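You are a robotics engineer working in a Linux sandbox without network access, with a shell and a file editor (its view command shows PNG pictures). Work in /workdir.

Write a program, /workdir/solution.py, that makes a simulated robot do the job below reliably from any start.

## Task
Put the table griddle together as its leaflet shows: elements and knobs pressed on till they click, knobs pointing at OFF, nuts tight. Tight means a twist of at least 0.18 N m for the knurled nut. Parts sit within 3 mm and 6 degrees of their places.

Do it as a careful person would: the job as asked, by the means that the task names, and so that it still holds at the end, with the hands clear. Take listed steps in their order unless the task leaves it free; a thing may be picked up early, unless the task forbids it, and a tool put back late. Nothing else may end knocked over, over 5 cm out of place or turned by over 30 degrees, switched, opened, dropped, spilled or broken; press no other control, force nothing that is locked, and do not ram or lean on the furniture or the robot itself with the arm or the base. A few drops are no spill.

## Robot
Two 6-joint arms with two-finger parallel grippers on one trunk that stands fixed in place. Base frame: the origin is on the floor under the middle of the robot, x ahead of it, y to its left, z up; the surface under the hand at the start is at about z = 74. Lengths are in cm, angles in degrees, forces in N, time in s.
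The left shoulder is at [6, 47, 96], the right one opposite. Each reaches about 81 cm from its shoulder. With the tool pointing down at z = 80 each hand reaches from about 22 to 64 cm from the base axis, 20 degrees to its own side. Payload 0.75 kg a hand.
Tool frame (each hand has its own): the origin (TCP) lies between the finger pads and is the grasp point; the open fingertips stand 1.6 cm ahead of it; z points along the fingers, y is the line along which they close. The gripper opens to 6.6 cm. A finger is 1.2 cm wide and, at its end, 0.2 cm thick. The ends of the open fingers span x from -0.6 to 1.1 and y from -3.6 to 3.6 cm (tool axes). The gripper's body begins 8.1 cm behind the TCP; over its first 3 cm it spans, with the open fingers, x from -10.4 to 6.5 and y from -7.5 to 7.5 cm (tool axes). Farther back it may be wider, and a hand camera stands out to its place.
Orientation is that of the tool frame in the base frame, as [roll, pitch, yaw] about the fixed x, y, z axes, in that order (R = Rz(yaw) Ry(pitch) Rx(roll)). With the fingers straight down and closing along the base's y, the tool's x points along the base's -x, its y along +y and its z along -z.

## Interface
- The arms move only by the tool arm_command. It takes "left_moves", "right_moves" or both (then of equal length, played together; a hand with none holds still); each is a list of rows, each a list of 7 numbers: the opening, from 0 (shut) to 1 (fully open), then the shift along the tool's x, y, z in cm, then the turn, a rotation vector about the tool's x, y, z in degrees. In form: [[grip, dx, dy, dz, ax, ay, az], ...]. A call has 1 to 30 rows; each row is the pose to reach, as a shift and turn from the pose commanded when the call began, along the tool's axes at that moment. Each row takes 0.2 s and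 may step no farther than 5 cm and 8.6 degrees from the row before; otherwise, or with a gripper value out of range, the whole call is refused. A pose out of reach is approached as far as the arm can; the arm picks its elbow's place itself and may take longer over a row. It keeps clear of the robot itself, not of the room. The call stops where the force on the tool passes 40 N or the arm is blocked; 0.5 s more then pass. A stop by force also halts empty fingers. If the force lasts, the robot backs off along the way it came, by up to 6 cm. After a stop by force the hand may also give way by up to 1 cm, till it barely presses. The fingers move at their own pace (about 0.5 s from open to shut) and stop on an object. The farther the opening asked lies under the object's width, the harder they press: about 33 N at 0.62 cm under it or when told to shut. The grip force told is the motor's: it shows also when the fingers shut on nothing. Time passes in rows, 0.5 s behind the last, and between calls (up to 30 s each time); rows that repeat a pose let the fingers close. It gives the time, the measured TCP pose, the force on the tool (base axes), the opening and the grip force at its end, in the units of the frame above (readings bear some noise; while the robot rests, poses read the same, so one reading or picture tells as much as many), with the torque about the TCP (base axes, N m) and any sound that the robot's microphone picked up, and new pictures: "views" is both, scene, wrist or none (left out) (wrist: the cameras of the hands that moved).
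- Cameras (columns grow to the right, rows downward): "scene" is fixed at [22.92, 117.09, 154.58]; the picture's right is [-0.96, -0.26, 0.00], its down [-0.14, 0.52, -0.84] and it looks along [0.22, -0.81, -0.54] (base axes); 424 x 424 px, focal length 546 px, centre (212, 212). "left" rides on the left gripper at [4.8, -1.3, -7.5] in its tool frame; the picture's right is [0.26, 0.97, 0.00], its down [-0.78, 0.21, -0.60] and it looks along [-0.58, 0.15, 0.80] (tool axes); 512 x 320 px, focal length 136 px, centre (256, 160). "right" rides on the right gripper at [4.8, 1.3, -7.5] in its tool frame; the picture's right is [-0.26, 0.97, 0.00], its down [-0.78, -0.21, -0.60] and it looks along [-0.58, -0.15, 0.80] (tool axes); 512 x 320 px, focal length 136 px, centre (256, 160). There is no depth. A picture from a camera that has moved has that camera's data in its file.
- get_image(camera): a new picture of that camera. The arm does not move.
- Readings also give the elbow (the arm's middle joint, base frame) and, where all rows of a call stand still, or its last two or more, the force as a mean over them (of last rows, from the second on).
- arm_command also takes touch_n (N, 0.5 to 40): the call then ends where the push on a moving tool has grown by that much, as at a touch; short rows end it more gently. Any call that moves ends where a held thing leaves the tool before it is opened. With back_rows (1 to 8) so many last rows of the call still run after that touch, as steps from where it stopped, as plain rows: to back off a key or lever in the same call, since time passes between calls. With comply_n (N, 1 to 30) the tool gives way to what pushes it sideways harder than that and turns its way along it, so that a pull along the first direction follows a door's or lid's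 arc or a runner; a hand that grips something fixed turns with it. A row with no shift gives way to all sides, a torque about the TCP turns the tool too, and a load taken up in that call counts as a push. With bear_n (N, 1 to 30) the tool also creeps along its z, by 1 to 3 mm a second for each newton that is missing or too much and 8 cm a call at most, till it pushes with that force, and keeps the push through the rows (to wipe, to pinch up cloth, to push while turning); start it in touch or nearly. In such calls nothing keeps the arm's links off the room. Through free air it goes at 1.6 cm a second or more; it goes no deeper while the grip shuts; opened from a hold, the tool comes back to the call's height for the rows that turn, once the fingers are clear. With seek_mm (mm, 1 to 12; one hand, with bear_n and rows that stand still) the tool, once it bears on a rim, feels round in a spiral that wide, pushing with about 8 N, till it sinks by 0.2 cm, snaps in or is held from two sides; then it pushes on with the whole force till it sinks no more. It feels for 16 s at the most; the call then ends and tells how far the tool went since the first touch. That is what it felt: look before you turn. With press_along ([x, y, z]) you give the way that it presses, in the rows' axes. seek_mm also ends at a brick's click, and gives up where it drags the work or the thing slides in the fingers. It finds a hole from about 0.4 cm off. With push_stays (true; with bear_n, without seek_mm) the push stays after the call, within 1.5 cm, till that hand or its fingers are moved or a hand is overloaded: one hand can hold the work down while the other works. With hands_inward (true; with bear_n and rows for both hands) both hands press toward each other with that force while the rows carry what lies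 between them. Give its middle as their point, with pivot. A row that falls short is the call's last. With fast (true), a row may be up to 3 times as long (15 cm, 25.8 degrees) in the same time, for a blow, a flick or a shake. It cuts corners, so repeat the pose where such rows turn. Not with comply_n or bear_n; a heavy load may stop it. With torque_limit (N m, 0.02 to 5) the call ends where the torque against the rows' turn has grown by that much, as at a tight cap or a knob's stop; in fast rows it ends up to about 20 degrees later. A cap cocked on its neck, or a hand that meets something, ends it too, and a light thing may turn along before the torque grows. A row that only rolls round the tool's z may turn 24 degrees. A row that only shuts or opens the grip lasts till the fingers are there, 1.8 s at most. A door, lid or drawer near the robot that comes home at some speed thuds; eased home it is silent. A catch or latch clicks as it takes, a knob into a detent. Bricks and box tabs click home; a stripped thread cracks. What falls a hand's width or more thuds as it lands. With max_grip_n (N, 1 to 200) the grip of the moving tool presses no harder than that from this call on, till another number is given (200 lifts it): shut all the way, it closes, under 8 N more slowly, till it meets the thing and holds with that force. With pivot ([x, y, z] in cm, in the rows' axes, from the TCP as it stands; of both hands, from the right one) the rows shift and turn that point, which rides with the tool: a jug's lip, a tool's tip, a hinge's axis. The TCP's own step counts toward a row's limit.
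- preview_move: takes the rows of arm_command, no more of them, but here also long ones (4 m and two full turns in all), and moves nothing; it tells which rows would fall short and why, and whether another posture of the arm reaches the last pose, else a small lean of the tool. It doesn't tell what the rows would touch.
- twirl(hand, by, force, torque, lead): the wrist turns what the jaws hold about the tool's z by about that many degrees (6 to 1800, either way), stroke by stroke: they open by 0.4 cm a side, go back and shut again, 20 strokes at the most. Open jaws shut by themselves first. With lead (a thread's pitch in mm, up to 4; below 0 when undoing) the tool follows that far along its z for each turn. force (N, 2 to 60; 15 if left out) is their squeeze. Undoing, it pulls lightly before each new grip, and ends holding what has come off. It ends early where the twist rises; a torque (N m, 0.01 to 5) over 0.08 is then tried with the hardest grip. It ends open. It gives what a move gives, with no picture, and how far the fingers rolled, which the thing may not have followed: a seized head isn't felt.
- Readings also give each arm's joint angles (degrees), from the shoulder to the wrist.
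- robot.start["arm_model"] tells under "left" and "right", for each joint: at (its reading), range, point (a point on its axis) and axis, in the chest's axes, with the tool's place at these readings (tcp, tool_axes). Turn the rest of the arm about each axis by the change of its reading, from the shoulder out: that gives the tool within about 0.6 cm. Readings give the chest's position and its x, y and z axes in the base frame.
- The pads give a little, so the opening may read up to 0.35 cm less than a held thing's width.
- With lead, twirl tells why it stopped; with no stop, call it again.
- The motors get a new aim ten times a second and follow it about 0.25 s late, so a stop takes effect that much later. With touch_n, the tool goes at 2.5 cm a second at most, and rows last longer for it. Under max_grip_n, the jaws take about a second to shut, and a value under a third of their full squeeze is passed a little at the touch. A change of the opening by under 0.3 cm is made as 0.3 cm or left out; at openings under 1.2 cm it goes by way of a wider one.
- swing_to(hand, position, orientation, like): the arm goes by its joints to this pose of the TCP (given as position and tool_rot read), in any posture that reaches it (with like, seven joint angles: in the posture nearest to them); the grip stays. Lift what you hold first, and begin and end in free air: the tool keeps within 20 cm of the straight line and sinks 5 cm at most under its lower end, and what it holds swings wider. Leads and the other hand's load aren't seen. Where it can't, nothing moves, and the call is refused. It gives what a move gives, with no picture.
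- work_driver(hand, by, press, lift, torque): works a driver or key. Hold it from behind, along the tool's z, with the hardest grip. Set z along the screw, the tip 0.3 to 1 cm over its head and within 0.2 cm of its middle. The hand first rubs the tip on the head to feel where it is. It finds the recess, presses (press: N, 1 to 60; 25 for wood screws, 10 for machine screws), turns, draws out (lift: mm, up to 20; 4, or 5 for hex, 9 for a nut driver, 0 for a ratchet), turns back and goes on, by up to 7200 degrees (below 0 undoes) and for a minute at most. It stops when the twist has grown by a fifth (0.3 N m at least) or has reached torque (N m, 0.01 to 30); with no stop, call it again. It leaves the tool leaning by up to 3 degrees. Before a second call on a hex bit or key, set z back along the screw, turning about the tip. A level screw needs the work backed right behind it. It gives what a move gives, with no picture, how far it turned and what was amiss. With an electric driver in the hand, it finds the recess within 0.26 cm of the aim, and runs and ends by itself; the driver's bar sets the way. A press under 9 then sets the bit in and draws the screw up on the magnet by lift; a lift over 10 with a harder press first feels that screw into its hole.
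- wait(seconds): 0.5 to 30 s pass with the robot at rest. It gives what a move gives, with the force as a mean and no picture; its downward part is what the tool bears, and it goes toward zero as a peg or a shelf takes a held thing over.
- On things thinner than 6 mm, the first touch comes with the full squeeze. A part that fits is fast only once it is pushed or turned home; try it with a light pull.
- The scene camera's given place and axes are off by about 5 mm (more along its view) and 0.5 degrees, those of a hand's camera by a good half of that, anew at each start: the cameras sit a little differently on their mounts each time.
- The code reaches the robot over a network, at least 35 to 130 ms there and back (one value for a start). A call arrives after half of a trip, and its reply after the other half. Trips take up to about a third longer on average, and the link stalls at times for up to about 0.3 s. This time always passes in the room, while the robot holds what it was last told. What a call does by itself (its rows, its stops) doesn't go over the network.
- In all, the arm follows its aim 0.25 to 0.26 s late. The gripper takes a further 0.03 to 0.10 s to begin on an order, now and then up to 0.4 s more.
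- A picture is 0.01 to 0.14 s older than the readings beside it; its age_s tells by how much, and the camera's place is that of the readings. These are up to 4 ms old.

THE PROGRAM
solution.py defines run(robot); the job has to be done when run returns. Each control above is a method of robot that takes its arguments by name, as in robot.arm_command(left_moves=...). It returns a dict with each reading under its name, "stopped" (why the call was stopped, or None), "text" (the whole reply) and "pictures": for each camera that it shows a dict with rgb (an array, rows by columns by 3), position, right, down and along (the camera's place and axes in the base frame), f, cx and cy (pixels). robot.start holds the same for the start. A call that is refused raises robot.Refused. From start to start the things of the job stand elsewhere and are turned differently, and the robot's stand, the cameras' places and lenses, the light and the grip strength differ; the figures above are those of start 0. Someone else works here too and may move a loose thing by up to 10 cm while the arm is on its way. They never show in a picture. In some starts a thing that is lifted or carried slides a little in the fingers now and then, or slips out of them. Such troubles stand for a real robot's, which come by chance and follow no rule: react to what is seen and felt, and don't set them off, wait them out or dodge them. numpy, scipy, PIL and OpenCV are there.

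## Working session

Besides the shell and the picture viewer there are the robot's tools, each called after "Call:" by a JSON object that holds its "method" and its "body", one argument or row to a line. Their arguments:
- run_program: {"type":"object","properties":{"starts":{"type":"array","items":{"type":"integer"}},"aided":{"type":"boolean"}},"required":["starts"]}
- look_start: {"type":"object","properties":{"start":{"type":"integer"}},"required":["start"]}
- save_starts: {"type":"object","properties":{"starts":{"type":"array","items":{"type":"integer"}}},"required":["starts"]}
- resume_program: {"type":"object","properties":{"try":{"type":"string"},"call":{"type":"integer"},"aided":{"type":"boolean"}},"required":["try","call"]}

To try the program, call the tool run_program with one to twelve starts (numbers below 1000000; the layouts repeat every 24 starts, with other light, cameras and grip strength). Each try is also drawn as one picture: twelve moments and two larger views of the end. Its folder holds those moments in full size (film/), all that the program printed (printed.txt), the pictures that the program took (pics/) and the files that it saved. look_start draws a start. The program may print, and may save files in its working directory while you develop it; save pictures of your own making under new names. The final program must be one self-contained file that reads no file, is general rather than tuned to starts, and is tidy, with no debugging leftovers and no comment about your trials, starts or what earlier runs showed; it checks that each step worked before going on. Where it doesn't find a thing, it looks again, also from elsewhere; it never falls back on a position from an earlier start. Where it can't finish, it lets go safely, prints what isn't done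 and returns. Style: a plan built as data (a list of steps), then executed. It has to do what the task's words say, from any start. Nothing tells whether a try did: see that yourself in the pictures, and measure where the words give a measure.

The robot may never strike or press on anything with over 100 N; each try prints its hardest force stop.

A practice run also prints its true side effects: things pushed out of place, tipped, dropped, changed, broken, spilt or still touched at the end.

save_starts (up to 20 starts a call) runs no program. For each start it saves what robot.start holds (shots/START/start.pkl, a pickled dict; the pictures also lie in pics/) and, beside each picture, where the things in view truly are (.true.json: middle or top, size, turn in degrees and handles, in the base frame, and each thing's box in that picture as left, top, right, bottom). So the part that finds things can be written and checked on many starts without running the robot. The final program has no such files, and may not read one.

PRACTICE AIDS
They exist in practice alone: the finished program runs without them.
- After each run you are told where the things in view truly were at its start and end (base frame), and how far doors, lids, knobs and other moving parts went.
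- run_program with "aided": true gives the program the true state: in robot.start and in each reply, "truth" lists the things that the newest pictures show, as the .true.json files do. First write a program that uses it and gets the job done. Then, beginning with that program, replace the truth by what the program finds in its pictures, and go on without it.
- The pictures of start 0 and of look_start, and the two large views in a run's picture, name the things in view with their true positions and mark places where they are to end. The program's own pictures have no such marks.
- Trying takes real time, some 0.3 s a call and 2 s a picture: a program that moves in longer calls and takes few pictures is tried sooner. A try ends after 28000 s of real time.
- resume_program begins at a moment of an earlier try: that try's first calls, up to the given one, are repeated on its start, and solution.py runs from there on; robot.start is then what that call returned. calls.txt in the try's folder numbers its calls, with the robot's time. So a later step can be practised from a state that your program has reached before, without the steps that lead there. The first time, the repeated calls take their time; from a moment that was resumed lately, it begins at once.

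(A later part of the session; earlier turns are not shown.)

```bash
cd /workdir/dev; cat src/l_fitter.py
```

```text
NUT_TORQUE, NUT_LEAD = 0.28, 1.0


class Fitter(Handler):
    """Slides the base, and fits the parts to it."""

    def goal(self, name, seat, base_pose=None):
        base = self.world.base if base_pose is None else Thing("base", base_pose)
        return Goal(self.arms, KINDS[name], base.pose @ seat, Relief([base] + self.world.fitted))

    def best_hold(self, arm, bites, poses):
        """The grip on the base that suits an arm best at all of some poses, with the base in view if possible."""
        grips = Kind(None, bites=bites, lean=42).grips()
        costs = grip_costs(arm, poses, grips).sum(axis=0) + [
            grip.cost + 1.5 * (inverse(grip.pose)[0, 3] > 8) for grip in grips]
        tools = self.world.base.pose @ np.array([grip.pose for grip in grips])
        costs[self.world.relief().depth(tools, BODY_POINTS, 1.0) > -0.5] = np.inf
        note(2, "hold", arm.hand, costs.min(), carry(grips[costs.argmin()].pose, BITE), 180 - tilt_of(grips[costs.argmin()].pose))  #D
        return grips[costs.argmin()] if np.isfinite(costs.min()) else None

    def lay_hands(self, grips):
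        """Brings the open hands to their grips on the base."""
        base = self.world.base
        for arm in self.arms:
            self.park(arm)
        for arm, grip in grips.items():
            arm.opening = grip.opening
        play_together({arm: arm.track(*self.route(arm, raised(base.pose @ grip.pose, 5), OPEN))
                       for arm, grip in grips.items()})
        pictures = {arm: arm.picture() for arm in grips}
        if not any(self.shows(picture, base, ROUGH) for picture in pictures.values()):
            raise Missing(base)
        for arm, grip in grips.items():
            self.shows(pictures[arm], base, ROUGH)
            arm.approach(raised(base.pose @ grip.pose, 3))
            arm.approach(base.pose @ grip.pose, clear=2.5)

    def slide(self, arms, end, push, squeeze):
        """Slides the base. A hand pushes harder the farther it stays behind, and lifts if it bears down.

        Squeeze is the force with which it also presses away from its shoulder.
        """
        base = self.world.base
        start = flat_pose(*base.pose[:3, 3], yaw_of(base.pose))
        holds = [inverse(start) @ arm.pose for arm in arms]
        points = np.array([arm.pose[:3, 3] for arm in arms])
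        ways = unit((carry(end @ inverse(start), points) - points) * LEVEL)
        outward = unit((points - [SHOULDERS[arm.hand] for arm in arms]) * LEVEL)
        forces = push * ways + squeeze * np.cross(ways, np.cross(outward, ways))
        path, pace, halts, errors = [start] + slide_path(start, end, 0.6), 1, 0, 0 * ways
        while halts < 12:
            path = path[pace:] or path[-1:]
            tracks = {}
            for arm, hold, force, error in zip(arms, holds, forces, errors):
                force[:2] /= max(1, abs(arm.lean(force)[0]) / WAIST_STRAIN, norm(force[:2]) / 20)
                aim = (arm.joints_at(path[0] @ hold) - arm.lags.mean(axis=0)
                       + arm.lean(force + 14 * min(error[2] + 0.6, 0) * UP))
                aim[0] = np.clip(aim[0], arm.joints[0] - WAIST_STRAIN, arm.joints[0] + WAIST_STRAIN)
                tracks[arm] = np.linspace(arm.aim, np.clip(aim, JOINT_LOW, JOINT_HIGH), 5)[1:]
            play_together(tracks)
            errors = np.array([arm.error(path[0] @ hold, BITE)[:3] for arm, hold in zip(arms, holds)])
            lags, loads = (errors * ways).sum(axis=1, keepdims=True), np.array([arm.force for arm in arms])
            note(2, "slide", len(path), *[np.r_[e, f.round(1), arm.force.round()] for arm, e, f in zip(arms, errors, forces)])  #D
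            self.world.put(base, shift(*-errors.mean(axis=0) * LEVEL) @ path[0])
            if len(path) == 1 and lags.max() < 0.6:
                break
            aside = (errors * LEVEL - lags * ways).mean(axis=0) * (len(arms) - 1)
            efforts = np.linalg.norm(loads, axis=1, keepdims=True)
            excess = np.maximum(efforts - 29, 0)
            pace = sum(lags.max() < lag and efforts.max() < effort for lag, effort in ((1.2, 32), (0.3, 20)))
            halts += pace == 0 or len(path) == 1
            forces = forces + (1.8 * lags + 0.25 * excess.sum() - 0.6 * excess) * ways + 1.8 * aside
            forces[:, 2] = np.clip(forces[:, 2] + 0.3 * loads[:, 2], 0, 12)

    def leave_base(self, arms):
        """Takes the hands off the base and looks where it stands."""
        play_together({arm: np.linspace(arm.aim, arm.joints - arm.lags.mean(axis=0), 4)[1:] for arm in arms})
        for arm in arms:
            arm.opening = arm.width + 1.2
        play_together({arm: [arm.aim] * 2 for arm in arms})
        play_together({arm: arm.track(raised(arm.pose, 5), speed=6) for arm in arms})
        picture = arms[0].picture()
        for arm in arms:
            self.park(arm)
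        if not self.shows(picture, self.world.base, ROUGH * 2):
            self.find_again(self.world.base)
        note(0, "base moved", self.world.base.pose[:3, 3], yaw_of(self.world.base.pose))  #D

    def holds_toward(self, bites, end):
        """The grips at some bites on the base that take it farthest toward a pose, and how far."""
        start = self.world.base.pose
        for farthest in slide_path(start, end, 1.0)[::-1]:
            grips = {arm: self.best_hold(arm, bites[arm], [start, farthest]) for arm in bites}
            if all(grips.values()):
                return grips, farthest
        return {}, start

    def move_base(self, bites, end, take_hold, push, squeeze):
        """Lays hands on the base and slides it as far toward a pose as they reach, if they do at all."""
        grips, farthest = self.holds_toward(bites, end)
        if not grips:
            return False
        try:
            self.lay_hands(grips)
            take_hold()
            self.slide(list(bites), farthest, push, squeeze)
        except Trouble as trouble:
            print("Trying again:", trouble)
            note(0, "TROUBLE", trouble)  #D
        self.leave_base(list(bites))
        return True

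    def base_is_at(self, pose, tolerance):
        error = to_twist(inverse(pose) @ self.world.base.pose)
        return norm(error[:2]) + abs(error[5]) * RAD * 10 < tolerance

    def clear_lane(self, end, then, seats):
        """Moves aside what lies in the base's way to a pose, keeping a later pose free too."""
        world = self.world
        ghosts = [Thing("base", pose) for pose in slide_path(world.base.pose, end) + [then]]
        ranks = {thing: sum(other.pose[1, 3] < thing.pose[1, 3] for other in world.loose(thing.name))
                 for thing in world.things}

        def next_in_the_way():
            options = []
            for thing in in_the_way(world, end):
                own = [seat.pose for seat in seats if seat.name == thing.name]
                own.sort(key=lambda pose: (end @ pose)[1, 3])
                if thing.name == "pin block":
                    goal = Goal(self.arms, thing.kind, thing.pose if thing.home is None else thing.home, Relief([]))
                elif own and thing.kind.fixing != "slot":
                    goal = self.goal(thing.name, own[ranks[thing]], end)
                else:
                    raise Impasse(f"the {thing.name} is in the base's way")
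                options.append((thing, choose_hop(self.arms, world, thing, goal, ghosts)))
                if options[-1][1].cost < HOP_COST + 6:
                    break
            note(1, "clear", [(t.name, round(float(c.cost), 1)) for t, c in options])  #D
            thing, choice = min(options, key=lambda option: option[1].cost, default=(None, None))
            if thing and not choice.arm:
                raise Impasse(f"the {thing.name} can't be moved out of the base's way")
            return thing, choice

        for _ in range(len(world.things)):
            if not in_the_way(world, end):
                self.review(end[:3, 3])
            if not in_the_way(world, end):
                return
            self.persist(lambda thing, choice: not thing or self.hop(thing, choice), next_in_the_way)
        raise Impasse("the base's way does not get clear")

    def draw_to(self, end, then, seats):
        """Clears a lane, and draws the base to a pose by its side walls."""
        base = self.world.base
        wall = 13.35 * np.sign(base.pose[1, 0])

        def take_hold():
            for arm in self.arms:
                arm.grip(0)
                if abs(arm.width - 1.5) > 0.5:
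                    raise Trouble("the fingers missed the base's wall")

        if not np.allclose(end, base.pose):
            self.clear_lane(end, then, seats)
            if base.home is None:
                base.home = base.pose
        for _ in range(5):
            if self.base_is_at(end, 1.6):
                return
            self.move_base({arm: [(wall * arm.side, y, 4.75, 90, 1.5, 0) for y in (-1.2, 0.3, 4.2)]
                            for arm in self.arms}, end, take_hold, 6.5, 0.0)
        raise Impasse("the base did not slide to its place")

    def work_pose(self, stages):
        """Where the base has to stand for the first stage, as a rehearsal shows, and where for the last."""
        self.world.settle()
        for end, then in itertools.islice(work_poses(self.arms, self.world, stages), 2 + 2 * len(stages)):
            with suppress(Impasse):
                Rehearsal(self).go_through(end, then, stages)
                return end, then
        raise Impasse("there is no place for the base at which the arms reach all of it")

    def draw_base(self, stages):
        self.draw_to(*self.work_pose(stages), sum(stages, []))

    def push_base(self, arms, edge, end, push, squeeze):
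        """Pushes the base by the corners of its near edge (1) or far edge (-1), each hand on its own side."""
        base = self.world.base
        facing = np.sign(base.pose[1, 0])

        def take_hold():
            play_together({arm: arm.track(shift(*base.pose[:3, :3] @ (arm.side, edge, 0) * -0.6 * facing) @ arm.pose,
                                          speed=2) for arm in arms})

        near = set(in_the_way(self.world, base.pose))
        ends = [pose for pose in slide_path(base.pose, end, 1.0) if near >= set(in_the_way(self.world, pose))]
        bites = {arm: [(14.4 * arm.side * facing, 10.15 * edge * facing, 3.8, 45 * arm.side * edge, 1.7, 0)]
                 for arm in arms}
        return bool(ends) and self.move_base(bites, ends[-1], take_hold, push, squeeze)

    def return_base(self):
        """Pushes the base back, steering it so that both hands share the load.

        Where it stands askew, the end that is ahead is first drawn level with the other.
        """
        base = self.world.base
        facing = np.sign(base.pose[1, 0])
        for attempt in range(0 if base.home is None else 6):
            way = (base.home - base.pose)[:3, 3] * LEVEL
            now, then = (yaw_of(pose) - 90 * facing for pose in (base.pose, base.home))
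            bearing, most = np.arctan2(way[1], way[0]) / RAD, 18 - 3 * attempt
            swing = then + np.clip(bearing - then, -24, 24) / 2 - now
            course = turn(z=np.clip(bearing, now + swing / 2 - most, now + swing / 2 + most))[:3, 0]
            if way @ course < 2.5:
                return
            arm, askew = self.arms[int(now > 0)], abs(now) > 12 and swing * np.sign(now) < -8 and way[0] > 6
            pivot = shift(-12 * arm.side * facing)
            level = base.pose @ pivot @ turn(z=3 * np.sign(now) - now) @ inverse(pivot)
            if not (askew and attempt % 2 == 0 and self.push_base([arm], -1, level, 9.0, 0.0)):
                self.push_base(self.arms, 1, shift(*course * (way @ course)) @ base.pose @ turn(z=swing), 9.0, 3.0)

    def return_block(self):
        """Takes the pin block back to where it stood, or just short of the base."""
        block = self.world.named("pin block")[0]
        if block.home is not None:
            relief, outline = self.world.relief(block), block.kind.shape.samples[:, :3]
            steps = sorted(itertools.product(range(-3, 4), repeat=2), key=norm)
            spots = [shift(*step) @ block.home for step in steps if norm(step) < 3.3]
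            spots = [spot for margin in (2.0, 1.0) for spot in spots if relief.depth(spot, outline, margin) < 0.05
                     and self.world.in_work_area(spot[:3, 3], 1.0)]
            if not spots:
                raise Impasse("the pin block's place is not free")
            self.bring([block], lambda: Goal(self.arms, block.kind, spots[0], relief, [0]),
                       lambda arm, twin: self.set_down(arm, spots[0] @ twin))

    def line_up(self, arm, seat, doubt):
        """Looks at the base and the load; returns the tool's pose with the load on its seat."""
        picture = arm.picture()
        self.measure_load(arm, picture)
        self.measure(picture, self.world.base, doubt)
        goal = self.world.base.pose @ seat @ inverse(arm.held)
        if arm.margin(goal) < -1:
            raise Trouble(f"the {arm.load.name} is held so that its seat is out of reach")
        return goal

    def feel_in(self, arm, seat):
        """Sets the load on its seat's mouth again and again, in a spiral, until it goes in."""
        kind, drift = arm.load.kind, np.zeros(3)
        height = max(kind.entry, DECK - seat[2, 3]) + 2
        self.travel(arm, raised(self.world.base.pose @ seat, height) @ inverse(arm.held))
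        goal = self.line_up(arm, seat, ROUGH * 0.5)
        for attempt in range(20):
            point = arm.held[:3, 3]
            if attempt % 5 == 0:
                arm.approach(raised(goal, kind.entry + 0.5), point, 0.3)
                goal = self.line_up(arm, seat, FINE)
            radius = 0.9 * kind.play * np.sqrt(attempt)
            offset = radius * np.array([np.cos(2.4 * attempt), np.sin(2.4 * attempt), 0])
            arm.approach(shift(*(offset + drift)) @ raised(goal, kind.entry), point, 0.3, 0.95)
            error = -arm.error(goal, point)
            enough = min(max(kind.bed - 0.02 * attempt, 0.33 - 0.006 * attempt),
                         kind.entry - kind.drop(inverse(arm.held)) - 0.1)
            note(1, "peck", attempt, "offset", offset[:2], "at", error, "sunk", kind.entry - error[2], "of", enough)  #D
            if arm.clicked or kind.entry - error[2] > enough and norm(error[:2]) < 0.22 + radius:
                return goal
            drift += 0.4 * (offset - error[:3]) * LEVEL
        raise Trouble(f"the {arm.load.name} did not go in")

    def slot_in(self, arm, seat):
        """Lowers a sheet corner first, weaving to find the groove, and slides it to the groove's end.

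        Where it misses the groove, the rim turns it level; then the other corner has its turn.
        """
        entry, half = arm.load.kind.entry, arm.load.kind.shape.samples[:, 0].max()
        self.travel(arm, raised(self.world.base.pose @ seat, entry + 2) @ inverse(arm.held))
        goal = self.line_up(arm, seat, ROUGH * 0.5)
        along, across, _ = (self.world.base.pose @ seat)[:3, :3].T
        pivot = shift(*carry(goal, BITE))
        tilted = {end: pivot @ turn(*end * across / half / RAD) @ inverse(pivot) @ goal for end in (-1, 1)}
        first = max(tilted, key=lambda end: arm.margin(tilted[end]))
        for attempt in range(8):
            end, pose = (-first, goal) if attempt % 2 else (first, tilted[first])
            dip = 1 - end * carry(inverse(arm.held), BITE)[0] / half
            lead, weave = end * along * (1 + 0.12 * attempt), across * (0.3 + 0.04 * attempt) * (-1) ** (attempt // 2)
            arm.approach(shift(*-lead) @ raised(pose, entry + dip), clear=0.5, beyond=0.15)
            arm.play(arm.aims_for([
                arm.joints + arm.steps(arm.held[:3, 3], weave * np.sin(8 * part) * min(2 - 1.4 * part, 1) - part * UP)
                for part in np.linspace(0, dip + 0.25, 31)[1:]]))
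            note(1, "weave", attempt, -arm.error(goal, BITE)[:3] @ np.c_[along * end, across, UP], arm.force)  #D
            arm.move(*(shift(*part * lead) @ raised(pose, entry - 0.35) for part in (-0.8, 1.2)), speed=1.2)
            note(1, "slid", attempt, -arm.error(goal, BITE)[:3] @ np.c_[along * end, across, UP], arm.force)  #D
            arm.move(shift(*0.6 * lead) @ raised(pose, entry - 0.9), raised(pose, -0.25), speed=1.2)
            note(1, "slot", attempt, -arm.error(goal, BITE)[:3] @ np.c_[along * end, across, UP], arm.force)  #D
            if -arm.error(goal, BITE)[2] < 0.35 + 0.08 * attempt:
                arm.bear(6)
                arm.sway(2)
                note(1, "slot end", -arm.error(goal, BITE)[:3] @ np.c_[along * end, across, UP], arm.force)  #D
                arm.held = inverse(arm.pose) @ self.world.base.pose @ seat
                return
        raise Trouble(f"the {arm.load.name} did not go in")

    def sink(self, arm, goal):
        """Lowers the load from its seat's mouth to the bottom, and sways it so that it settles."""
        kind, axes = arm.load.kind, arm.load.pose[:3, :3]
        point, drop = arm.held[:3, 3], kind.drop(inverse(arm.held))
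        left = max(-arm.error(goal, point)[2] - drop, 0)
        arm.ramp(arm.steps(point, -(left + 0.1) * UP), 2 + int(left / 0.25))
        if kind.rub:
            arm.rub(axes @ kind.rub)
            note(1, "rub", -arm.error(goal, point), arm.force)  #D
            arm.bear(6)
        if kind.snug:
            steps = arm.lean(axes @ kind.snug)
            arm.ramp(steps, 3)
            arm.sway(3)
            note(1, "snug", -arm.error(goal, point), arm.force)  #D
            arm.ramp(-steps, 2)
        for force in (3, 3.5, 5):
            if force > 3:
                arm.bear(3 + force)
            arm.sway(force)
            left = -arm.error(goal, point)[2] - drop
            note(1, "sink", force, -arm.error(goal, point), "drop", drop, arm.force)  #D
            if left < 0.2:
                return
        if left > 0.45:
            raise Trouble(f"the {arm.load.name} sticks above its seat")

    def press(self, arm, goal, forces=(10, 16, 21, 25)):
        """Presses straight down, harder and harder until it clicks."""
        with suppress(Trouble):
            for force in forces:
                if not arm.clicked:
                    arm.bear(force)
                    note(1, "press", force, -arm.error(goal, BITE)[:3], arm.force)  #D

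    def pat(self, arm, thing, seat):
        """Presses a part home with the fingertips: until it clicks, or swaying until it lies flat."""
        base, grips = self.world.base, Kind(None, bites=thing.kind.pats).grips()
        costs = grip_costs(arm, [base.pose @ seat], grips)[0] + [
            grip.cost + norm(to_twist(inverse(arm.pose) @ thing.pose @ grip.pose)[3:]) / 200 for grip in grips]
        grip = grips[costs.argmin()]
        self.travel(arm, raised(base.pose @ seat @ grip.pose, 3), grip.width)
        self.shows(arm.picture(), base, FINE * 4)
        goal = base.pose @ seat @ grip.pose
        arm.approach(raised(goal, 0.4), clear=0.5, beyond=0.6)
        if thing.kind.fixing == "click":
            self.press(arm, goal, (12, 20, 25, 29, 32, 35))
        else:
            for force in (2.5, 3.5, 5, 6, 7):
                arm.bear(3 + force)
                arm.sway(force)
                note(1, "pat", force, -arm.error(goal, BITE), arm.force)  #D
                if -arm.error(goal, BITE)[2] < 0.05 * force:
                    break
        self.let_go(arm, 0)
        if thing.kind.fixing == "click" and not arm.clicked:
            raise Trouble(f"the {thing.name} did not click")

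    def wind_back(self, arm, hold, roll):
        """Opens the fingers around the nut, and rolls the wrist back for a stroke."""
        base = self.world.base
        arm.grip(4.0)
        if norm(arm.error(base.pose @ hold, UP)[:3] * (1, 1, 1.4)) > 0.43 or not arm.aim_known:
            self.let_go(arm, 0)
            arm.fix_aim()
            arm.move(raised(base.pose @ hold, 2.5))
            self.measure(arm.picture(), base, ROUGH * 0.5)
            arm.arrive(base.pose @ hold, 1.5)
            arm.relax()
        arm.ramp(ROLL * (roll - arm.aim[5]), 14)

    def spin(self, arm, hold):
        """Runs the nut down by one long stroke in a light grip; returns whether it ran freely."""
        self.wind_back(arm, hold, -155)
        arm.grip(2.2)
        with suppress(Trouble):
            arm.ramp(ROLL * 310, 20, torque_limit=NUT_TORQUE / 2)
        note(1, "spin", -arm.error(self.world.base.pose @ hold, UP)[:3], arm.width, arm.joints[5], (arm.aim - arm.joints)[5])  #D
        return arm.aim_known

    def tighten(self, arm, hold):
        """Turns the nut in a hard grip; returns whether it took the full twist and hardly moved."""
        self.wind_back(arm, hold, -60)
        reply = self.robot.twirl(hand=arm.hand, by=90, force=60, torque=NUT_TORQUE, lead=NUT_LEAD)
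        arm.read(reply)
        arm.lose_aim()
        arm.opening = arm.width
        note(1, "twirl", -arm.error(self.world.base.pose @ hold, UP)[:3], arm.width, reply["fingers rolled"], reply["stopped"])  #D
        return "torque" in (reply["stopped"] or "") and reply["fingers rolled"] < 45

    def screw(self, arm, goal):
        """Spins the nut down and tightens it, with the fingertips well above the base's wall."""
        hold = inverse(self.world.base.pose) @ raised(goal, 0.18)
        arm.relax()
        arm.load.pose, arm.load = arm.pose @ arm.held, None
        for stroke in range(16):
            with suppress(Trouble):
                if (not self.spin(arm, hold) and stroke > 3 or stroke > 7) and self.tighten(arm, hold):
                    return
        raise Impasse("the nut does not get tight")

    def check(self, arm, thing, seat):
        """Looks whether a part that was let go sits on its seat; in doubt, from more sides."""
        base, kind, gains = self.world.base, thing.kind, []
        points = kind.shape.samples[:, :3] * (1 if kind.period else UP)
        arm.grip(OPEN)
        for roll in (None, 0, 80, -80):
            picture = arm.picture() if roll is None else self.view(arm, thing.middle, 15, roll)
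            if picture is None or not self.shows(picture, base, FINE * 9):
                continue
            if not roll or not gains:
                offset, doubt, gains = np.eye(4), ASTRAY, []
            seated = self.world.fit(picture, thing, EXACT, base.pose @ seat)
            astray = self.world.fit(picture, thing, doubt, base.pose @ seat @ offset)
            offset, doubt = inverse(base.pose @ seat) @ picture.pose @ astray.pose, astray.covariance + EXACT
            thing.pose = base.pose @ seat @ offset
            gains.append(astray.quality - seated.quality)
            gaps = carry(offset, points) - points
            gaps[:, 2] *= np.where(gaps[:, 2] > 0, 0.6, 0.4)
            near = np.linalg.norm(gaps, axis=1).max() < kind.leeway + 0.05 * min(thing.refits, 2)
            middle = points.mean(axis=0)  #D
            note(0, "CHECK", thing.name, "seated", seated.quality, "astray", astray.quality, "share", seated.share, carry(offset, middle) - middle, to_twist(offset)[3:], near)  #D
            keep("fit", n=picture.n, name=thing.name, pose=astray.pose)  #D
            if seated.quality > kind.sure - 0.12 and (near or len(gains) > bool(kind.rub) and np.mean(gains) < 0.03):
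                thing.pose, thing.seat = base.pose @ seat, seat
                return
        thing.refits += 1
        raise (Trouble if kind.fixing in ("lay", "slot") else Impasse)(f"the {thing.name} does not sit right")

    def fit(self, name, seat):
        """Fits one more part of a kind."""
        def finish(arm, twin):
            thing = arm.load
            if thing.kind.fixing == "slot":
                self.slot_in(arm, seat @ twin)
            else:
                fasten = {"lay": self.sink, "click": self.press, "screw": self.screw}[thing.kind.fixing]
                fasten(arm, self.feel_in(arm, seat @ twin))
            self.let_go(arm, 0.6)
            if thing.kind.pats and not arm.clicked:
                self.pat(arm, thing, seat @ twin)
            self.check(arm, thing, seat @ twin)
        self.bring(self.world.loose(name), lambda: self.goal(name, seat), finish)


class Rehearsal(Fitter):
    """Goes through steps on a copy of the world without moving, to see whether they can be done."""

    def __init__(self, fitter):
        self.arms, self.world = fitter.arms, deepcopy(fitter.world)

    def go_through(self, end, then, stages):
        _quiet.append(1)  #D
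        try:  #D
            self._go(end, then, stages)  #D
        except Impasse as impasse:  #D
            _quiet.pop(); note(0, "REHEARSAL fails:", impasse); raise  #D
        _quiet.pop()  #D
    def _go(self, end, then, stages):  #D
        self.draw_to(end, then, sum(stages, []))
        for seat in stages[0]:
            self.fit(seat.name, seat.pose)
        if stages[1:]:
            self.work_pose(stages[1:])

    def review(self, point):
        """Nothing has been moved in a rehearsal."""

    def move_base(self, bites, end, *_):
        self.world.put(self.world.base, self.holds_toward(bites, end)[1])

    def hop(self, thing, choice):
        thing.home, thing.pose = thing.pose, choice.spot
        return True

    def fit(self, name, seat):
        goal = self.goal(name, seat)
        for _ in range(4):
            thing, choice = self.choose(self.world.loose(name), goal)
            if choice.spot is None:
                thing.pose, thing.seat = self.world.base.pose @ seat, seat
                return
            self.hop(thing, choice)
        raise Impasse(f"the {name} does not get to its seat")
```

```bash
cd /workdir/dev; cat src/h_world.py src/j_survey.py
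```

```text
# --------------------------------------------------------------------------------------
# What is known about the table and the things on it.
# --------------------------------------------------------------------------------------

EXACT = spread(0.07, 0.07, 0.05, 0.5, 0.5, 0.8)


@dataclass(eq=False)
class Thing:
    name: str
    pose: np.ndarray
    seat: np.ndarray = None     # its pose in the base's frame, once it is fitted
    home: np.ndarray = None     # where it stood before it was moved out of the way
    refits: int = 0             # how often it was seen off its seat
    # How it is raised and tilted from standing on the table; None while that is not known.
    posture: np.ndarray = field(default_factory=shift)

    @property
    def kind(self):
        return KINDS[self.name]

    @property
    def middle(self):
        return carry(self.pose, self.kind.shape.samples[:, :3].mean(axis=0))

    @property
    def lie(self):
        """Which of its kind's postures it is nearest to."""
        return int(np.argmax([posture[2, :3] @ self.pose[2, :3] for posture in self.kind.postures()]))

    @property
    def resting_pose(self):
        if self.posture is None:
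            return self.pose
        level = self.pose @ inverse(self.posture)
        return flat_pose(*level[:2, 3], TABLE, yaw_of(level)) @ self.posture

    def covers(self, points, margin):
        """Whether points lie over the thing's outline, grown by a margin."""
        outline = self.kind.shape.samples[:, :2]
        inside = carry(inverse(self.pose), points)[..., :2]
        return ((inside > outline.min(axis=0) - margin)
                & (inside < outline.max(axis=0) + margin)).all(axis=-1)


class Relief:
    """The height of everything on the table, shrunk or grown sideways by several margins."""
    CELL, LOW, SIZE = 0.25, np.array([0.0, -80.0]), (420, 640)

    def __init__(self, things):
        heights = np.full(self.SIZE, TABLE, np.float32)
        hulls = [carry(thing.pose, hull) for thing in things for hull in thing.kind.shape.hulls()]
        for hull in sorted(hulls, key=lambda hull: hull[:, 2].max()):
            cells = np.round((hull[:, :2] - self.LOW) / self.CELL)[:, ::-1].astype(np.int32)
            cv2.fillConvexPoly(heights, cv2.convexHull(cells), hull[:, 2].max())
        self.maps = {0: heights}

    def depth(self, poses, points, margin):
        """How far the lowest of some points, carried by each pose, lies under the relief."""
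        if margin not in self.maps:
            size = 2 * round(abs(margin) / self.CELL) + 1
            disc = cv2.getStructuringElement(cv2.MORPH_ELLIPSE, (size, size))
            self.maps[margin] = (cv2.dilate if margin > 0 else cv2.erode)(self.maps[0], disc)
        points = carry(poses, points)
        cells = np.round((points[..., :2] - self.LOW) / self.CELL).astype(int)
        cells = np.clip(cells, 0, np.array(self.SIZE) - 1)
        return (self.maps[margin][cells[..., 0], cells[..., 1]] - points[..., 2]).max(axis=-1)


class World:
    def __init__(self):
        self.things = []
        self.corner = None

    def named(self, name):
        return [thing for thing in self.things if thing.name == name]

    def loose(self, name):
        return [thing for thing in self.named(name) if thing.seat is None]

    @property
    def base(self):
        return self.things[0]

    @property
    def fitted(self):
        return [thing for thing in self.things if thing.seat is not None]

    def put(self, thing, pose):
        """Notes where a thing is. What is fitted to the base goes along with it."""
        thing.pose = pose
        for part in self.fitted if thing is self.base else ():
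            part.pose = pose @ part.seat

    def settle(self):
        """Levels the poses: a hand's camera sees heights and tilts as they suit that hand alone."""
        for thing in self.things:
            self.put(thing, thing.resting_pose)

    def relief(self, *without):
        return Relief([thing for thing in self.things if thing not in without])

    def in_work_area(self, points, margin):
        """Whether points are over the part of the table that belongs to this job."""
        x, y, _ = np.moveaxis(carry(inverse(self.corner), points), -1, 0)
        right = max([rack.pose[1, 3] - 6 for rack in self.named("rack")], default=-99)
        return (x > margin) & (x < 60) & (y < -margin) & (points[..., 1] > right + margin)

    def fit(self, picture, thing, doubt, pose=None):
        """Fits a thing to a picture, near the given pose or where it was last seen."""
        back = inverse(picture.pose)
        others = [(other.kind.shape, back @ other.pose) for other in self.things
                  if other is not thing and other.name != "leaflet"]
        pose = thing.pose if pose is None else pose
        shaded = thing.posture is None or self.base.covers(pose[:3, 3], 2.0)
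        if thing.posture is not None:
            doubt = moved_spread(inverse(thing.posture), doubt)
        return locate(picture, thing.kind.shape, back @ pose, doubt, others, shaded)

    def tint_suits(self, pictures, thing):
        """Whether a thing has its kind's colour in any picture. The base around it may be bright or dark."""
        low, high = np.array(thing.kind.tints).T + np.outer((-0.45, 0.45), (self.base.covers(thing.middle, 0), 0, 0))
        tints = [tint(picture, thing.kind.shape, inverse(picture.pose) @ thing.pose) for picture in pictures]
        return any(((low < value) & (value < high)).all() for value in tints)

    def judge(self, pictures, thing):
        """Refines a guess in the two pictures that show it best; returns the mean quality."""
        kind = thing.kind
        points = carry(thing.pose, kind.shape.samples[::len(kind.shape.samples) // 30, :3])
        pictures = sorted(pictures, key=lambda p: -np.mean(TopView.sharpness(p, points) ** 0.25))[:2]
        large = thing.name in ("flat plate", "ribbed plate", "rack")
        turns = kind.period or tilt_of(thing.pose) > 45
        doubt = spread(0.35, 0.35, 0.1, 0.2, 0.2, 4 if large else 10 if turns else 0.1)
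        step = 90 if "plate" in thing.name else 180 if thing.name in ("knob", "rack") else 360
        if not self.tint_suits(pictures, thing):
            return 0.0
        options = [[self.fit(picture, thing, doubt, thing.pose @ turn(z=yaw)) for picture in pictures]
                   for yaw in range(0, 360, step)]
        fits = max(options, key=lambda fits: sum(fit.quality for fit in fits))
        best = np.argmax([fit.quality for fit in fits])
        thing.pose = pictures[best].pose @ fits[best].pose
        for picture in pictures:
            picture.forget()
        return np.mean([fit.evidence for fit in fits])

    def judge_slanted(self, pictures, thing):
        """Refines a guess for a thing that may lie at any slant, in all pictures at once."""
        shape, results = thing.kind.shape, [(0.0, thing.pose)]
        middle = shift(*shape.samples[:, :3].mean(axis=0))
        doubt = moved_spread(middle, spread(0.9, 0.9, 0.9, 12, 12, 12))
        for lean in itertools.product((0, -28, 28), repeat=2) if pictures else ():
            pose = results[0][1] @ middle @ turn(*lean) @ inverse(middle)
            for scale in (1, 0.4, 0.15):
                outlines = [Outline(picture, shape, inverse(picture.pose) @ pose, (), True) for picture in pictures]
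                outlines = [outline for outline in outlines if outline.share > 0.2]
                pose = pose @ from_twist(search(outlines, doubt * scale ** 2)[0]) if outlines else pose
            results.append((np.mean([self.fit(picture, thing, EXACT, pose).evidence for picture in pictures]), pose))
        quality, thing.pose = max(results, key=lambda result: result[0])
        return quality * self.tint_suits(pictures, thing)

    def candidates(self, view, name, count, posture):
        """Things of a kind that a top view shows outside the known ones, with their quality."""
        kind, found = KINDS[name], []
        span = 90 if "plate" in name else 360 if tilt_of(posture) else kind.period
        on_table = posture[2, 3] < FLOOR
        known = self.things if on_table else self.named(name)
        for pose, _ in itertools.islice(view.guesses(kind.shape, span, posture), 300):
            sure = [thing for quality, thing in found if quality > kind.sure]
            if len(found) >= (count + 1 if len(sure) >= count else count + 6):
                break
            thing = Thing(name, pose, posture=posture)
            if (self.in_work_area(carry(pose, kind.shape.samples[:, :3]), -2.4).all()
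                    and (on_table or self.base.covers(thing.middle, 0))
                    and not any(other.covers(thing.middle, 0.5) for other in known + sure)):
                quality = self.judge(view.pictures, thing)
                if quality:
                    found.append((quality, thing))
        note(2, "candidates", name, [(round(float(q), 2), *t.pose[:2, 3].round(1).tolist()) for q, t in found])  #D
        return found


def table_share(pictures, corner, base):
    """How much of the strip inside a corner's edges has the hue of the table around the base."""
    strip = carry(corner @ shift(2, -2), table_shape().samples[:, :3])
    around = carry(base.pose, [turn(z=angle)[:3, 0] * (23, 16, 0) for angle in range(0, 360, 5)])
    alike = []
    for hand in HANDS:
        inside, table = (np.concatenate([picture.hues(points) for picture in pictures if picture.hand == hand])
                         for points in (strip, around))
        alike += list(np.abs(inside - np.median(table)) < 0.15)
    return np.mean(alike)


def ribbing(pictures, plate):
    """How strongly a plate's face is striped at the pitch of the ribs."""
    x, y = np.meshgrid(np.arange(-48, 48) * 1.263 / 12, np.linspace(-3.5, 3.5, 12))
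    points = carry(plate.pose, np.stack([x, y, np.full_like(x, 0.66)], axis=-1))
    strength = 0.0
    for picture in sorted(pictures, key=lambda p: -TopView.sharpness(p, points).min())[:3]:
        face = sample(picture.rgb, picture.project(carry(inverse(picture.pose), points)))
        spectrum = np.abs(np.fft.rfft(np.gradient(np.log(face.mean(axis=(0, 2)) + 8))))
        strength += spectrum[8] + spectrum[16]
    return strength
# --------------------------------------------------------------------------------------
# Moving about and looking: calibrating the arms and finding the things.
# --------------------------------------------------------------------------------------

PEEP = 1.3  # the opening at which the fingers hide least
AHEAD = np.array([50.0, 0.0, TABLE])
TABLE_VIEWS = ((32, 36), (44, 36), (56, 36), (68, 36), (77, 32), (64, 20), (50, 20), (37, 20), (32, 4))
# Shift of the target from the base's middle, distance, roll, lean outward and sideways.
BASE_VIEWS = ((-3, 3, 21, 40, 0, 0), (-3, 0, 19, 110, 20, 15), (-3, 5, 21, 40, 35, -15),
              (-4, 0, 19, -20, 10, 18), (-3, 4, 22, -70, 25, -12))


class Surveyor:
    def __init__(self, robot):
        self.robot, self.world = robot, World()
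        self.arms = [Arm(robot, hand) for hand in HANDS]

    def other(self, arm):
        return self.arms[arm is self.arms[0]]

    def lift_needed(self, arm, poses, opening, gap):
        """How far poses must be raised for the hand and its load to clear everything by a gap."""
        points = [BODY_POINTS, finger_points(opening)]
        if arm.load:
            points.append(carry(arm.held, arm.load.kind.shape.samples[::3, :3]))
        depth = self.world.relief(arm.load).depth(poses, np.vstack(points), 1.0 if gap < 1 else 2.0)
        return np.maximum(depth + gap, 0)

    def route(self, arm, pose, opening):
        """Poses that lead to a pose: up, across over everything in the way, and down."""
        start = arm.pose
        line = np.array([tool_pose(arm.hand, joints + arm.known.offsets)
                         for joints in arm.line(arm.joints, arm.joints_at(pose), 6)])
        lifts = self.lift_needed(arm, line, max(opening, arm.width), 1.8)
        if not lifts.any():
            return [pose]
        level = (line[:, 2, 3] + lifts)[lifts > 0].max()
        return [raised(end, max(level - end[2, 3], 0)) for end in (start, pose)] + [pose]

    def carrying_route(self, arm, pose):
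        """Poses that keep a load low, and as far as can be off the table's edge and other things."""
        line = tool_pose(arm.hand, np.array([arm.joints] + arm.line(arm.joints, arm.joints_at(pose), 7))
                         + arm.known.offsets)
        aside = unit(np.cross((pose - arm.pose)[:3, 3], UP))
        bow = np.minimum(1.5 * np.sin(np.linspace(0, np.pi, len(line))), 1)[:, None] * aside
        outline, routes = carry(arm.held, arm.load.kind.shape.samples[::3, :3]), []
        leaflet = Relief(self.world.named("leaflet"))
        for width in (0, -3, 3, -6, 6, -10, 10, -15, 15):
            poses = line.copy()
            poses[:, :3, 3] += width * bow
            steps = np.linalg.norm(np.diff(carry(poses, outline)[..., :2], axis=0), axis=-1).max(axis=1)
            way = np.r_[0, np.cumsum(steps)]
            least = poses[:, 2, 3] - 20 + self.lift_needed(arm, raised(poses, -20), arm.width, 1.8)
            least[[0, -1]] = np.maximum(least, poses[:, 2, 3])[[0, -1]]
            poses[:, 2, 3] = (least - 1.2 * np.maximum(np.abs(way - way[:, None]) - 1, 0)).max(axis=1)
            middles = carry(poses, outline).mean(axis=1)
            risk = 1 + (middles[:, 2] - TABLE) / 3 * (1 + 2 * sum(
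                ~self.world.in_work_area(middles, margin) for margin in (0, 2, 4, 6, 8, 10, 12)))
            risk += 100 * sum(leaflet.depth(poses, np.vstack([outline, BODY_POINTS]), gap) > 0.5 for gap in (3, 6))
            routes.append((risk[1:] @ steps + 1e3 * np.maximum(1 - arm.margin(poses), 0).sum()
                           + 1e4 * np.maximum(1 - trunk_gap(arm.hand, arm.joints_at(poses)), 0).sum(), poses))
        return [*min(routes, key=lambda route: route[0])[1], pose]

    def park(self, arm):
        pose = shift(30, 48 * arm.side, 98) @ DOWN
        if norm((arm.pose - pose)[:3, 3]) > 4:
            arm.move(*self.route(arm, pose, arm.opening))

    def travel(self, arm, pose, opening=None):
        """Takes a hand to a pose in free air, once the other hand is out of its way."""
        self.park(self.other(arm))
        opening = arm.opening if opening is None else opening
        if arm.load: bench_drop(self, arm, pose)  #D
        if arm.load:
            arm.glide(self.carrying_route(arm, pose), 10)
        else:
            arm.move(*self.route(arm, pose, opening), opening=opening)
        arm.fix_aim()

    def view(self, arm, target, distance, roll=None, lean=0, aside=0):
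        """A picture of a point, past the fingers; None if the arm can't get there."""
        bearing = np.arctan2(*(np.array(target) - SHOULDERS[arm.hand])[1::-1]) / RAD
        roll = -bearing - 15 * arm.side if roll is None else roll
        for angle in range(lean, 70, 3):
            pose = (flat_pose(*target, bearing) @ turn(x=aside) @ turn(y=-angle) @ turn(z=roll)
                    @ DOWN @ shift(-3.0, 0, 7.5 - distance))
            if arm.margin(pose) > 3:
                self.travel(arm, raised(pose, self.lift_needed(arm, pose, PEEP, 2.0)), PEEP)
                return arm.picture()
        return None

    def close_looks(self, thing):
        """Pictures of a thing from nearby, from several sides."""
        arm = min(self.arms, key=lambda arm: norm(thing.middle - SHOULDERS[arm.hand]))
        distance = 14 + 0.25 * norm(np.ptp(thing.kind.shape.samples[:, :3], axis=0))
        pictures = [self.view(arm, thing.middle, distance, *angles) for angles in ((0, 0), (60, 20), (-50, 0, 15))]
        return [picture for picture in pictures if picture]

    def overview(self, point):
        """A picture of the table around a point from each hand."""
        pictures = [self.view(arm, point + (0, 9 * arm.side, 0), 27) for arm in self.arms]
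        return [picture for picture in pictures if picture]

    def find_cameras(self):
        """Finds from the open fingers where each camera truly sits on its hand."""
        for arm in self.arms:
            arm.fix_aim()
            pictures = [arm.picture(masked=False)]
            self.park(arm)
            pictures.append(arm.picture(masked=False))
            arm.move(flat_pose(44, 28 * arm.side, 94, -15 * arm.side) @ DOWN)
            pictures.append(arm.picture(masked=False))
            fits = [finger_fit(picture, arm.known.mount, arm.width, 1.2) for picture in pictures]
            note(1, "mount", [(round(f.quality, 2), inverse(f.pose)[:3, 3]) for f in fits])  #D
            arm.known.mount = inverse(max(fits, key=lambda fit: fit.quality).pose)

    def find_base(self, point):
        """Finds the base roughly, in the scene picture or else in the hands' pictures around a point."""
        shape, found = KINDS["base"].shape, []
        for arm, x, y in [(None, 0, 0)] + [(arm, x, y * arm.side) for x, y in ((0, 8), (6, -4), (-10, 16))
                                           for arm in self.arms]:
            if arm:
                picture = self.view(arm, point + (x, y, DECK), 28)
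            else:
                picture = Picture(self.robot.get_image(camera="scene")["pictures"]["scene"])
            guesses = TopView([picture], 0.6, (20, -50), (95, 50)).guesses(shape, 360)
            for (pose, _), yaw in itertools.product(itertools.islice(guesses, 2), (0, 180)):
                guess = inverse(picture.pose) @ pose @ turn(z=yaw)
                fit = locate(picture, shape, guess, spread(1, 1, 0.6, *[2 if arm else 0.5] * 2, 3),
                             [(part.kind.shape, guess @ part.seat) for part in self.world.fitted])
                found.append((fit.quality, picture.pose @ fit.pose))
            quality, pose = max(found, key=lambda entry: entry[0])
            note(1, "base", quality, pose[:3, 3], yaw_of(pose))  #D
            if quality > 0.57:
                return flat_pose(*pose[:2, 3], TABLE, yaw_of(pose))
        raise Impasse("the base was not found")

    def calibrate(self, pictures, landmarks, scale):
        """Corrects the joint readings so that all pictures agree on where the landmarks stand."""
        known, sightings = {arm.hand: arm.known for arm in self.arms}, []
        for picture in pictures:
            for number, thing in enumerate(landmarks):
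                expected = inverse(picture.pose) @ thing.pose
                if (norm(expected[:3, 3]) < 42
                        and Outline(picture, thing.kind.shape, expected).share > (0.8 if number else 0.3)):
                    wrist = inverse(known[picture.hand].mount @ expected) @ shift(z=-10)
                    doubt = moved_spread(wrist, spread(0.9, 0.9, 0.6, 2.5, 2.5, 3)) * scale ** 2
                    fit = self.world.fit(picture, thing, doubt)
                    if fit.quality > 0.55:
                        sightings.append((picture.hand, picture.joints, number, fit))
            picture.forget()
        poses = [flat_pose(*thing.pose[:2, 3], TABLE, yaw_of(thing.pose)) for thing in landmarks]
        misfits = calibrate(known, sightings, poses)
        for thing, pose in zip(landmarks, poses):
            self.world.put(thing, pose)
        for picture in pictures:
            picture.pose = known[picture.hand].camera(picture.joints)
        hands = [sighting[0] for sighting, misfit in zip(sightings, misfits) if misfit < 4]
        note(1, "calibrate", len(misfits), [hands.count(h) for h in HANDS], np.median(misfits), *[k.offsets for k in known.values()], poses[0][:2, 3], yaw_of(poses[0]))  #D
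        return min(hands.count(hand) for hand in HANDS) >= 3

    def sweep(self, arm, roll=None):
        """Pictures of the table on one arm's side."""
        middle = self.world.base.pose[1, 3]
        pictures = [self.view(arm, (x, middle + y * arm.side, TABLE), 27, roll) for x, y in TABLE_VIEWS]
        return [picture for picture in pictures if picture]

    def find_surroundings(self, pictures):
        world, view = self.world, TopView(pictures, 0.8, (10, -66), (100, 75))
        world.corner = max(itertools.islice(view.guesses(table_shape(), 24), 8),
                           key=lambda guess: guess[1] * table_share(pictures, guess[0], world.base))[0]
        stands = (pose for pose, _ in view.guesses(KINDS["leaflet"].shape, 24)
                  if pose[0, 3] > world.base.pose[0, 3] + 11 and abs(pose[1, 3] - world.base.pose[1, 3]) < 15)
        world.things += [Thing("leaflet", pose) for pose in itertools.islice(stands, 1)]
        note(1, "corner", world.corner[:2, 3], yaw_of(world.corner), "leaflet", (world.things[-1].pose - world.corner)[:2, 3], yaw_of(world.things[-1].pose))  #D

    def find(self, view, name, count):
        """Adds up to so many things of a kind. Doubtful ones are looked at from nearby."""
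        found = []
        for quality, thing in sorted(self.world.candidates(view, name, count, np.eye(4)), key=lambda entry: -entry[0]):
            if len(found) < count and not any(other.covers(thing.pose[:3, 3], 0) for other in found):
                if 0.28 < quality < thing.kind.sure:
                    quality = self.world.judge(self.close_looks(thing), thing)
                    note(1, "close look", name, quality, thing.pose[:2, 3])  #D
                if quality > thing.kind.sure:
                    found.append(thing)
                    self.world.things.append(thing)

    def survey(self):
        """Calibrates the arms and finds all the parts."""
        world, pictures = self.world, []
        self.find_cameras()
        world.things = [Thing("base", self.find_base(AHEAD))]
        for arm in self.arms[::-1]:
            pictures += self.sweep(arm)
            for x, y, distance, roll, lean, aside in BASE_VIEWS:
                target = world.base.pose[:3, 3] + (x, y * arm.side, DECK)
                pictures.append(self.view(arm, target, distance, roll * arm.side, lean, aside * arm.side))
        pictures = [picture for picture in pictures if picture]
        if not [self.calibrate(pictures, [world.base], scale) for scale in (1.0, 0.25)][-1]:
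            raise Trouble("the hands' cameras do not agree on where the base is")
        self.find_surroundings(pictures)
        for roll in (70, -70, None):
            view = TopView(pictures)
            for name, count in INVENTORY.items():
                if len(world.named(name)) < count:
                    self.find(view, name, count - len(world.named(name)))
            missing = [name for name, count in INVENTORY.items() if len(world.named(name)) < count]
            if not missing or roll is None:
                break
            pictures += [picture for arm in self.arms for picture in self.sweep(arm, roll)]
        if missing:
            raise Trouble("not found: " + ", ".join(missing))
        note(1, "ribbing", [ribbing(pictures, plate) for plate in world.named("flat plate")])  #D
        max(world.named("flat plate"), key=lambda plate: ribbing(pictures, plate)).name = "ribbed plate"
        self.calibrate(pictures, [thing for thing in world.things if thing.name in (
            "base", "flat plate", "ribbed plate", "heating element", "side handle")], 0.2)
        for thing in world.things[1:]:
            if thing.name != "leaflet":
                world.judge(pictures, thing)
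        rack = world.named("rack")[0].pose
        world.things += [Thing(name, rack @ shift(x, y, RACK_FLOOR), posture=shift(z=RACK_FLOOR))
                         for name, x, y in RACK_SLOTS]
        keep("survey", things=[(t.name, t.pose) for t in world.things], corner=world.corner)  #D
```

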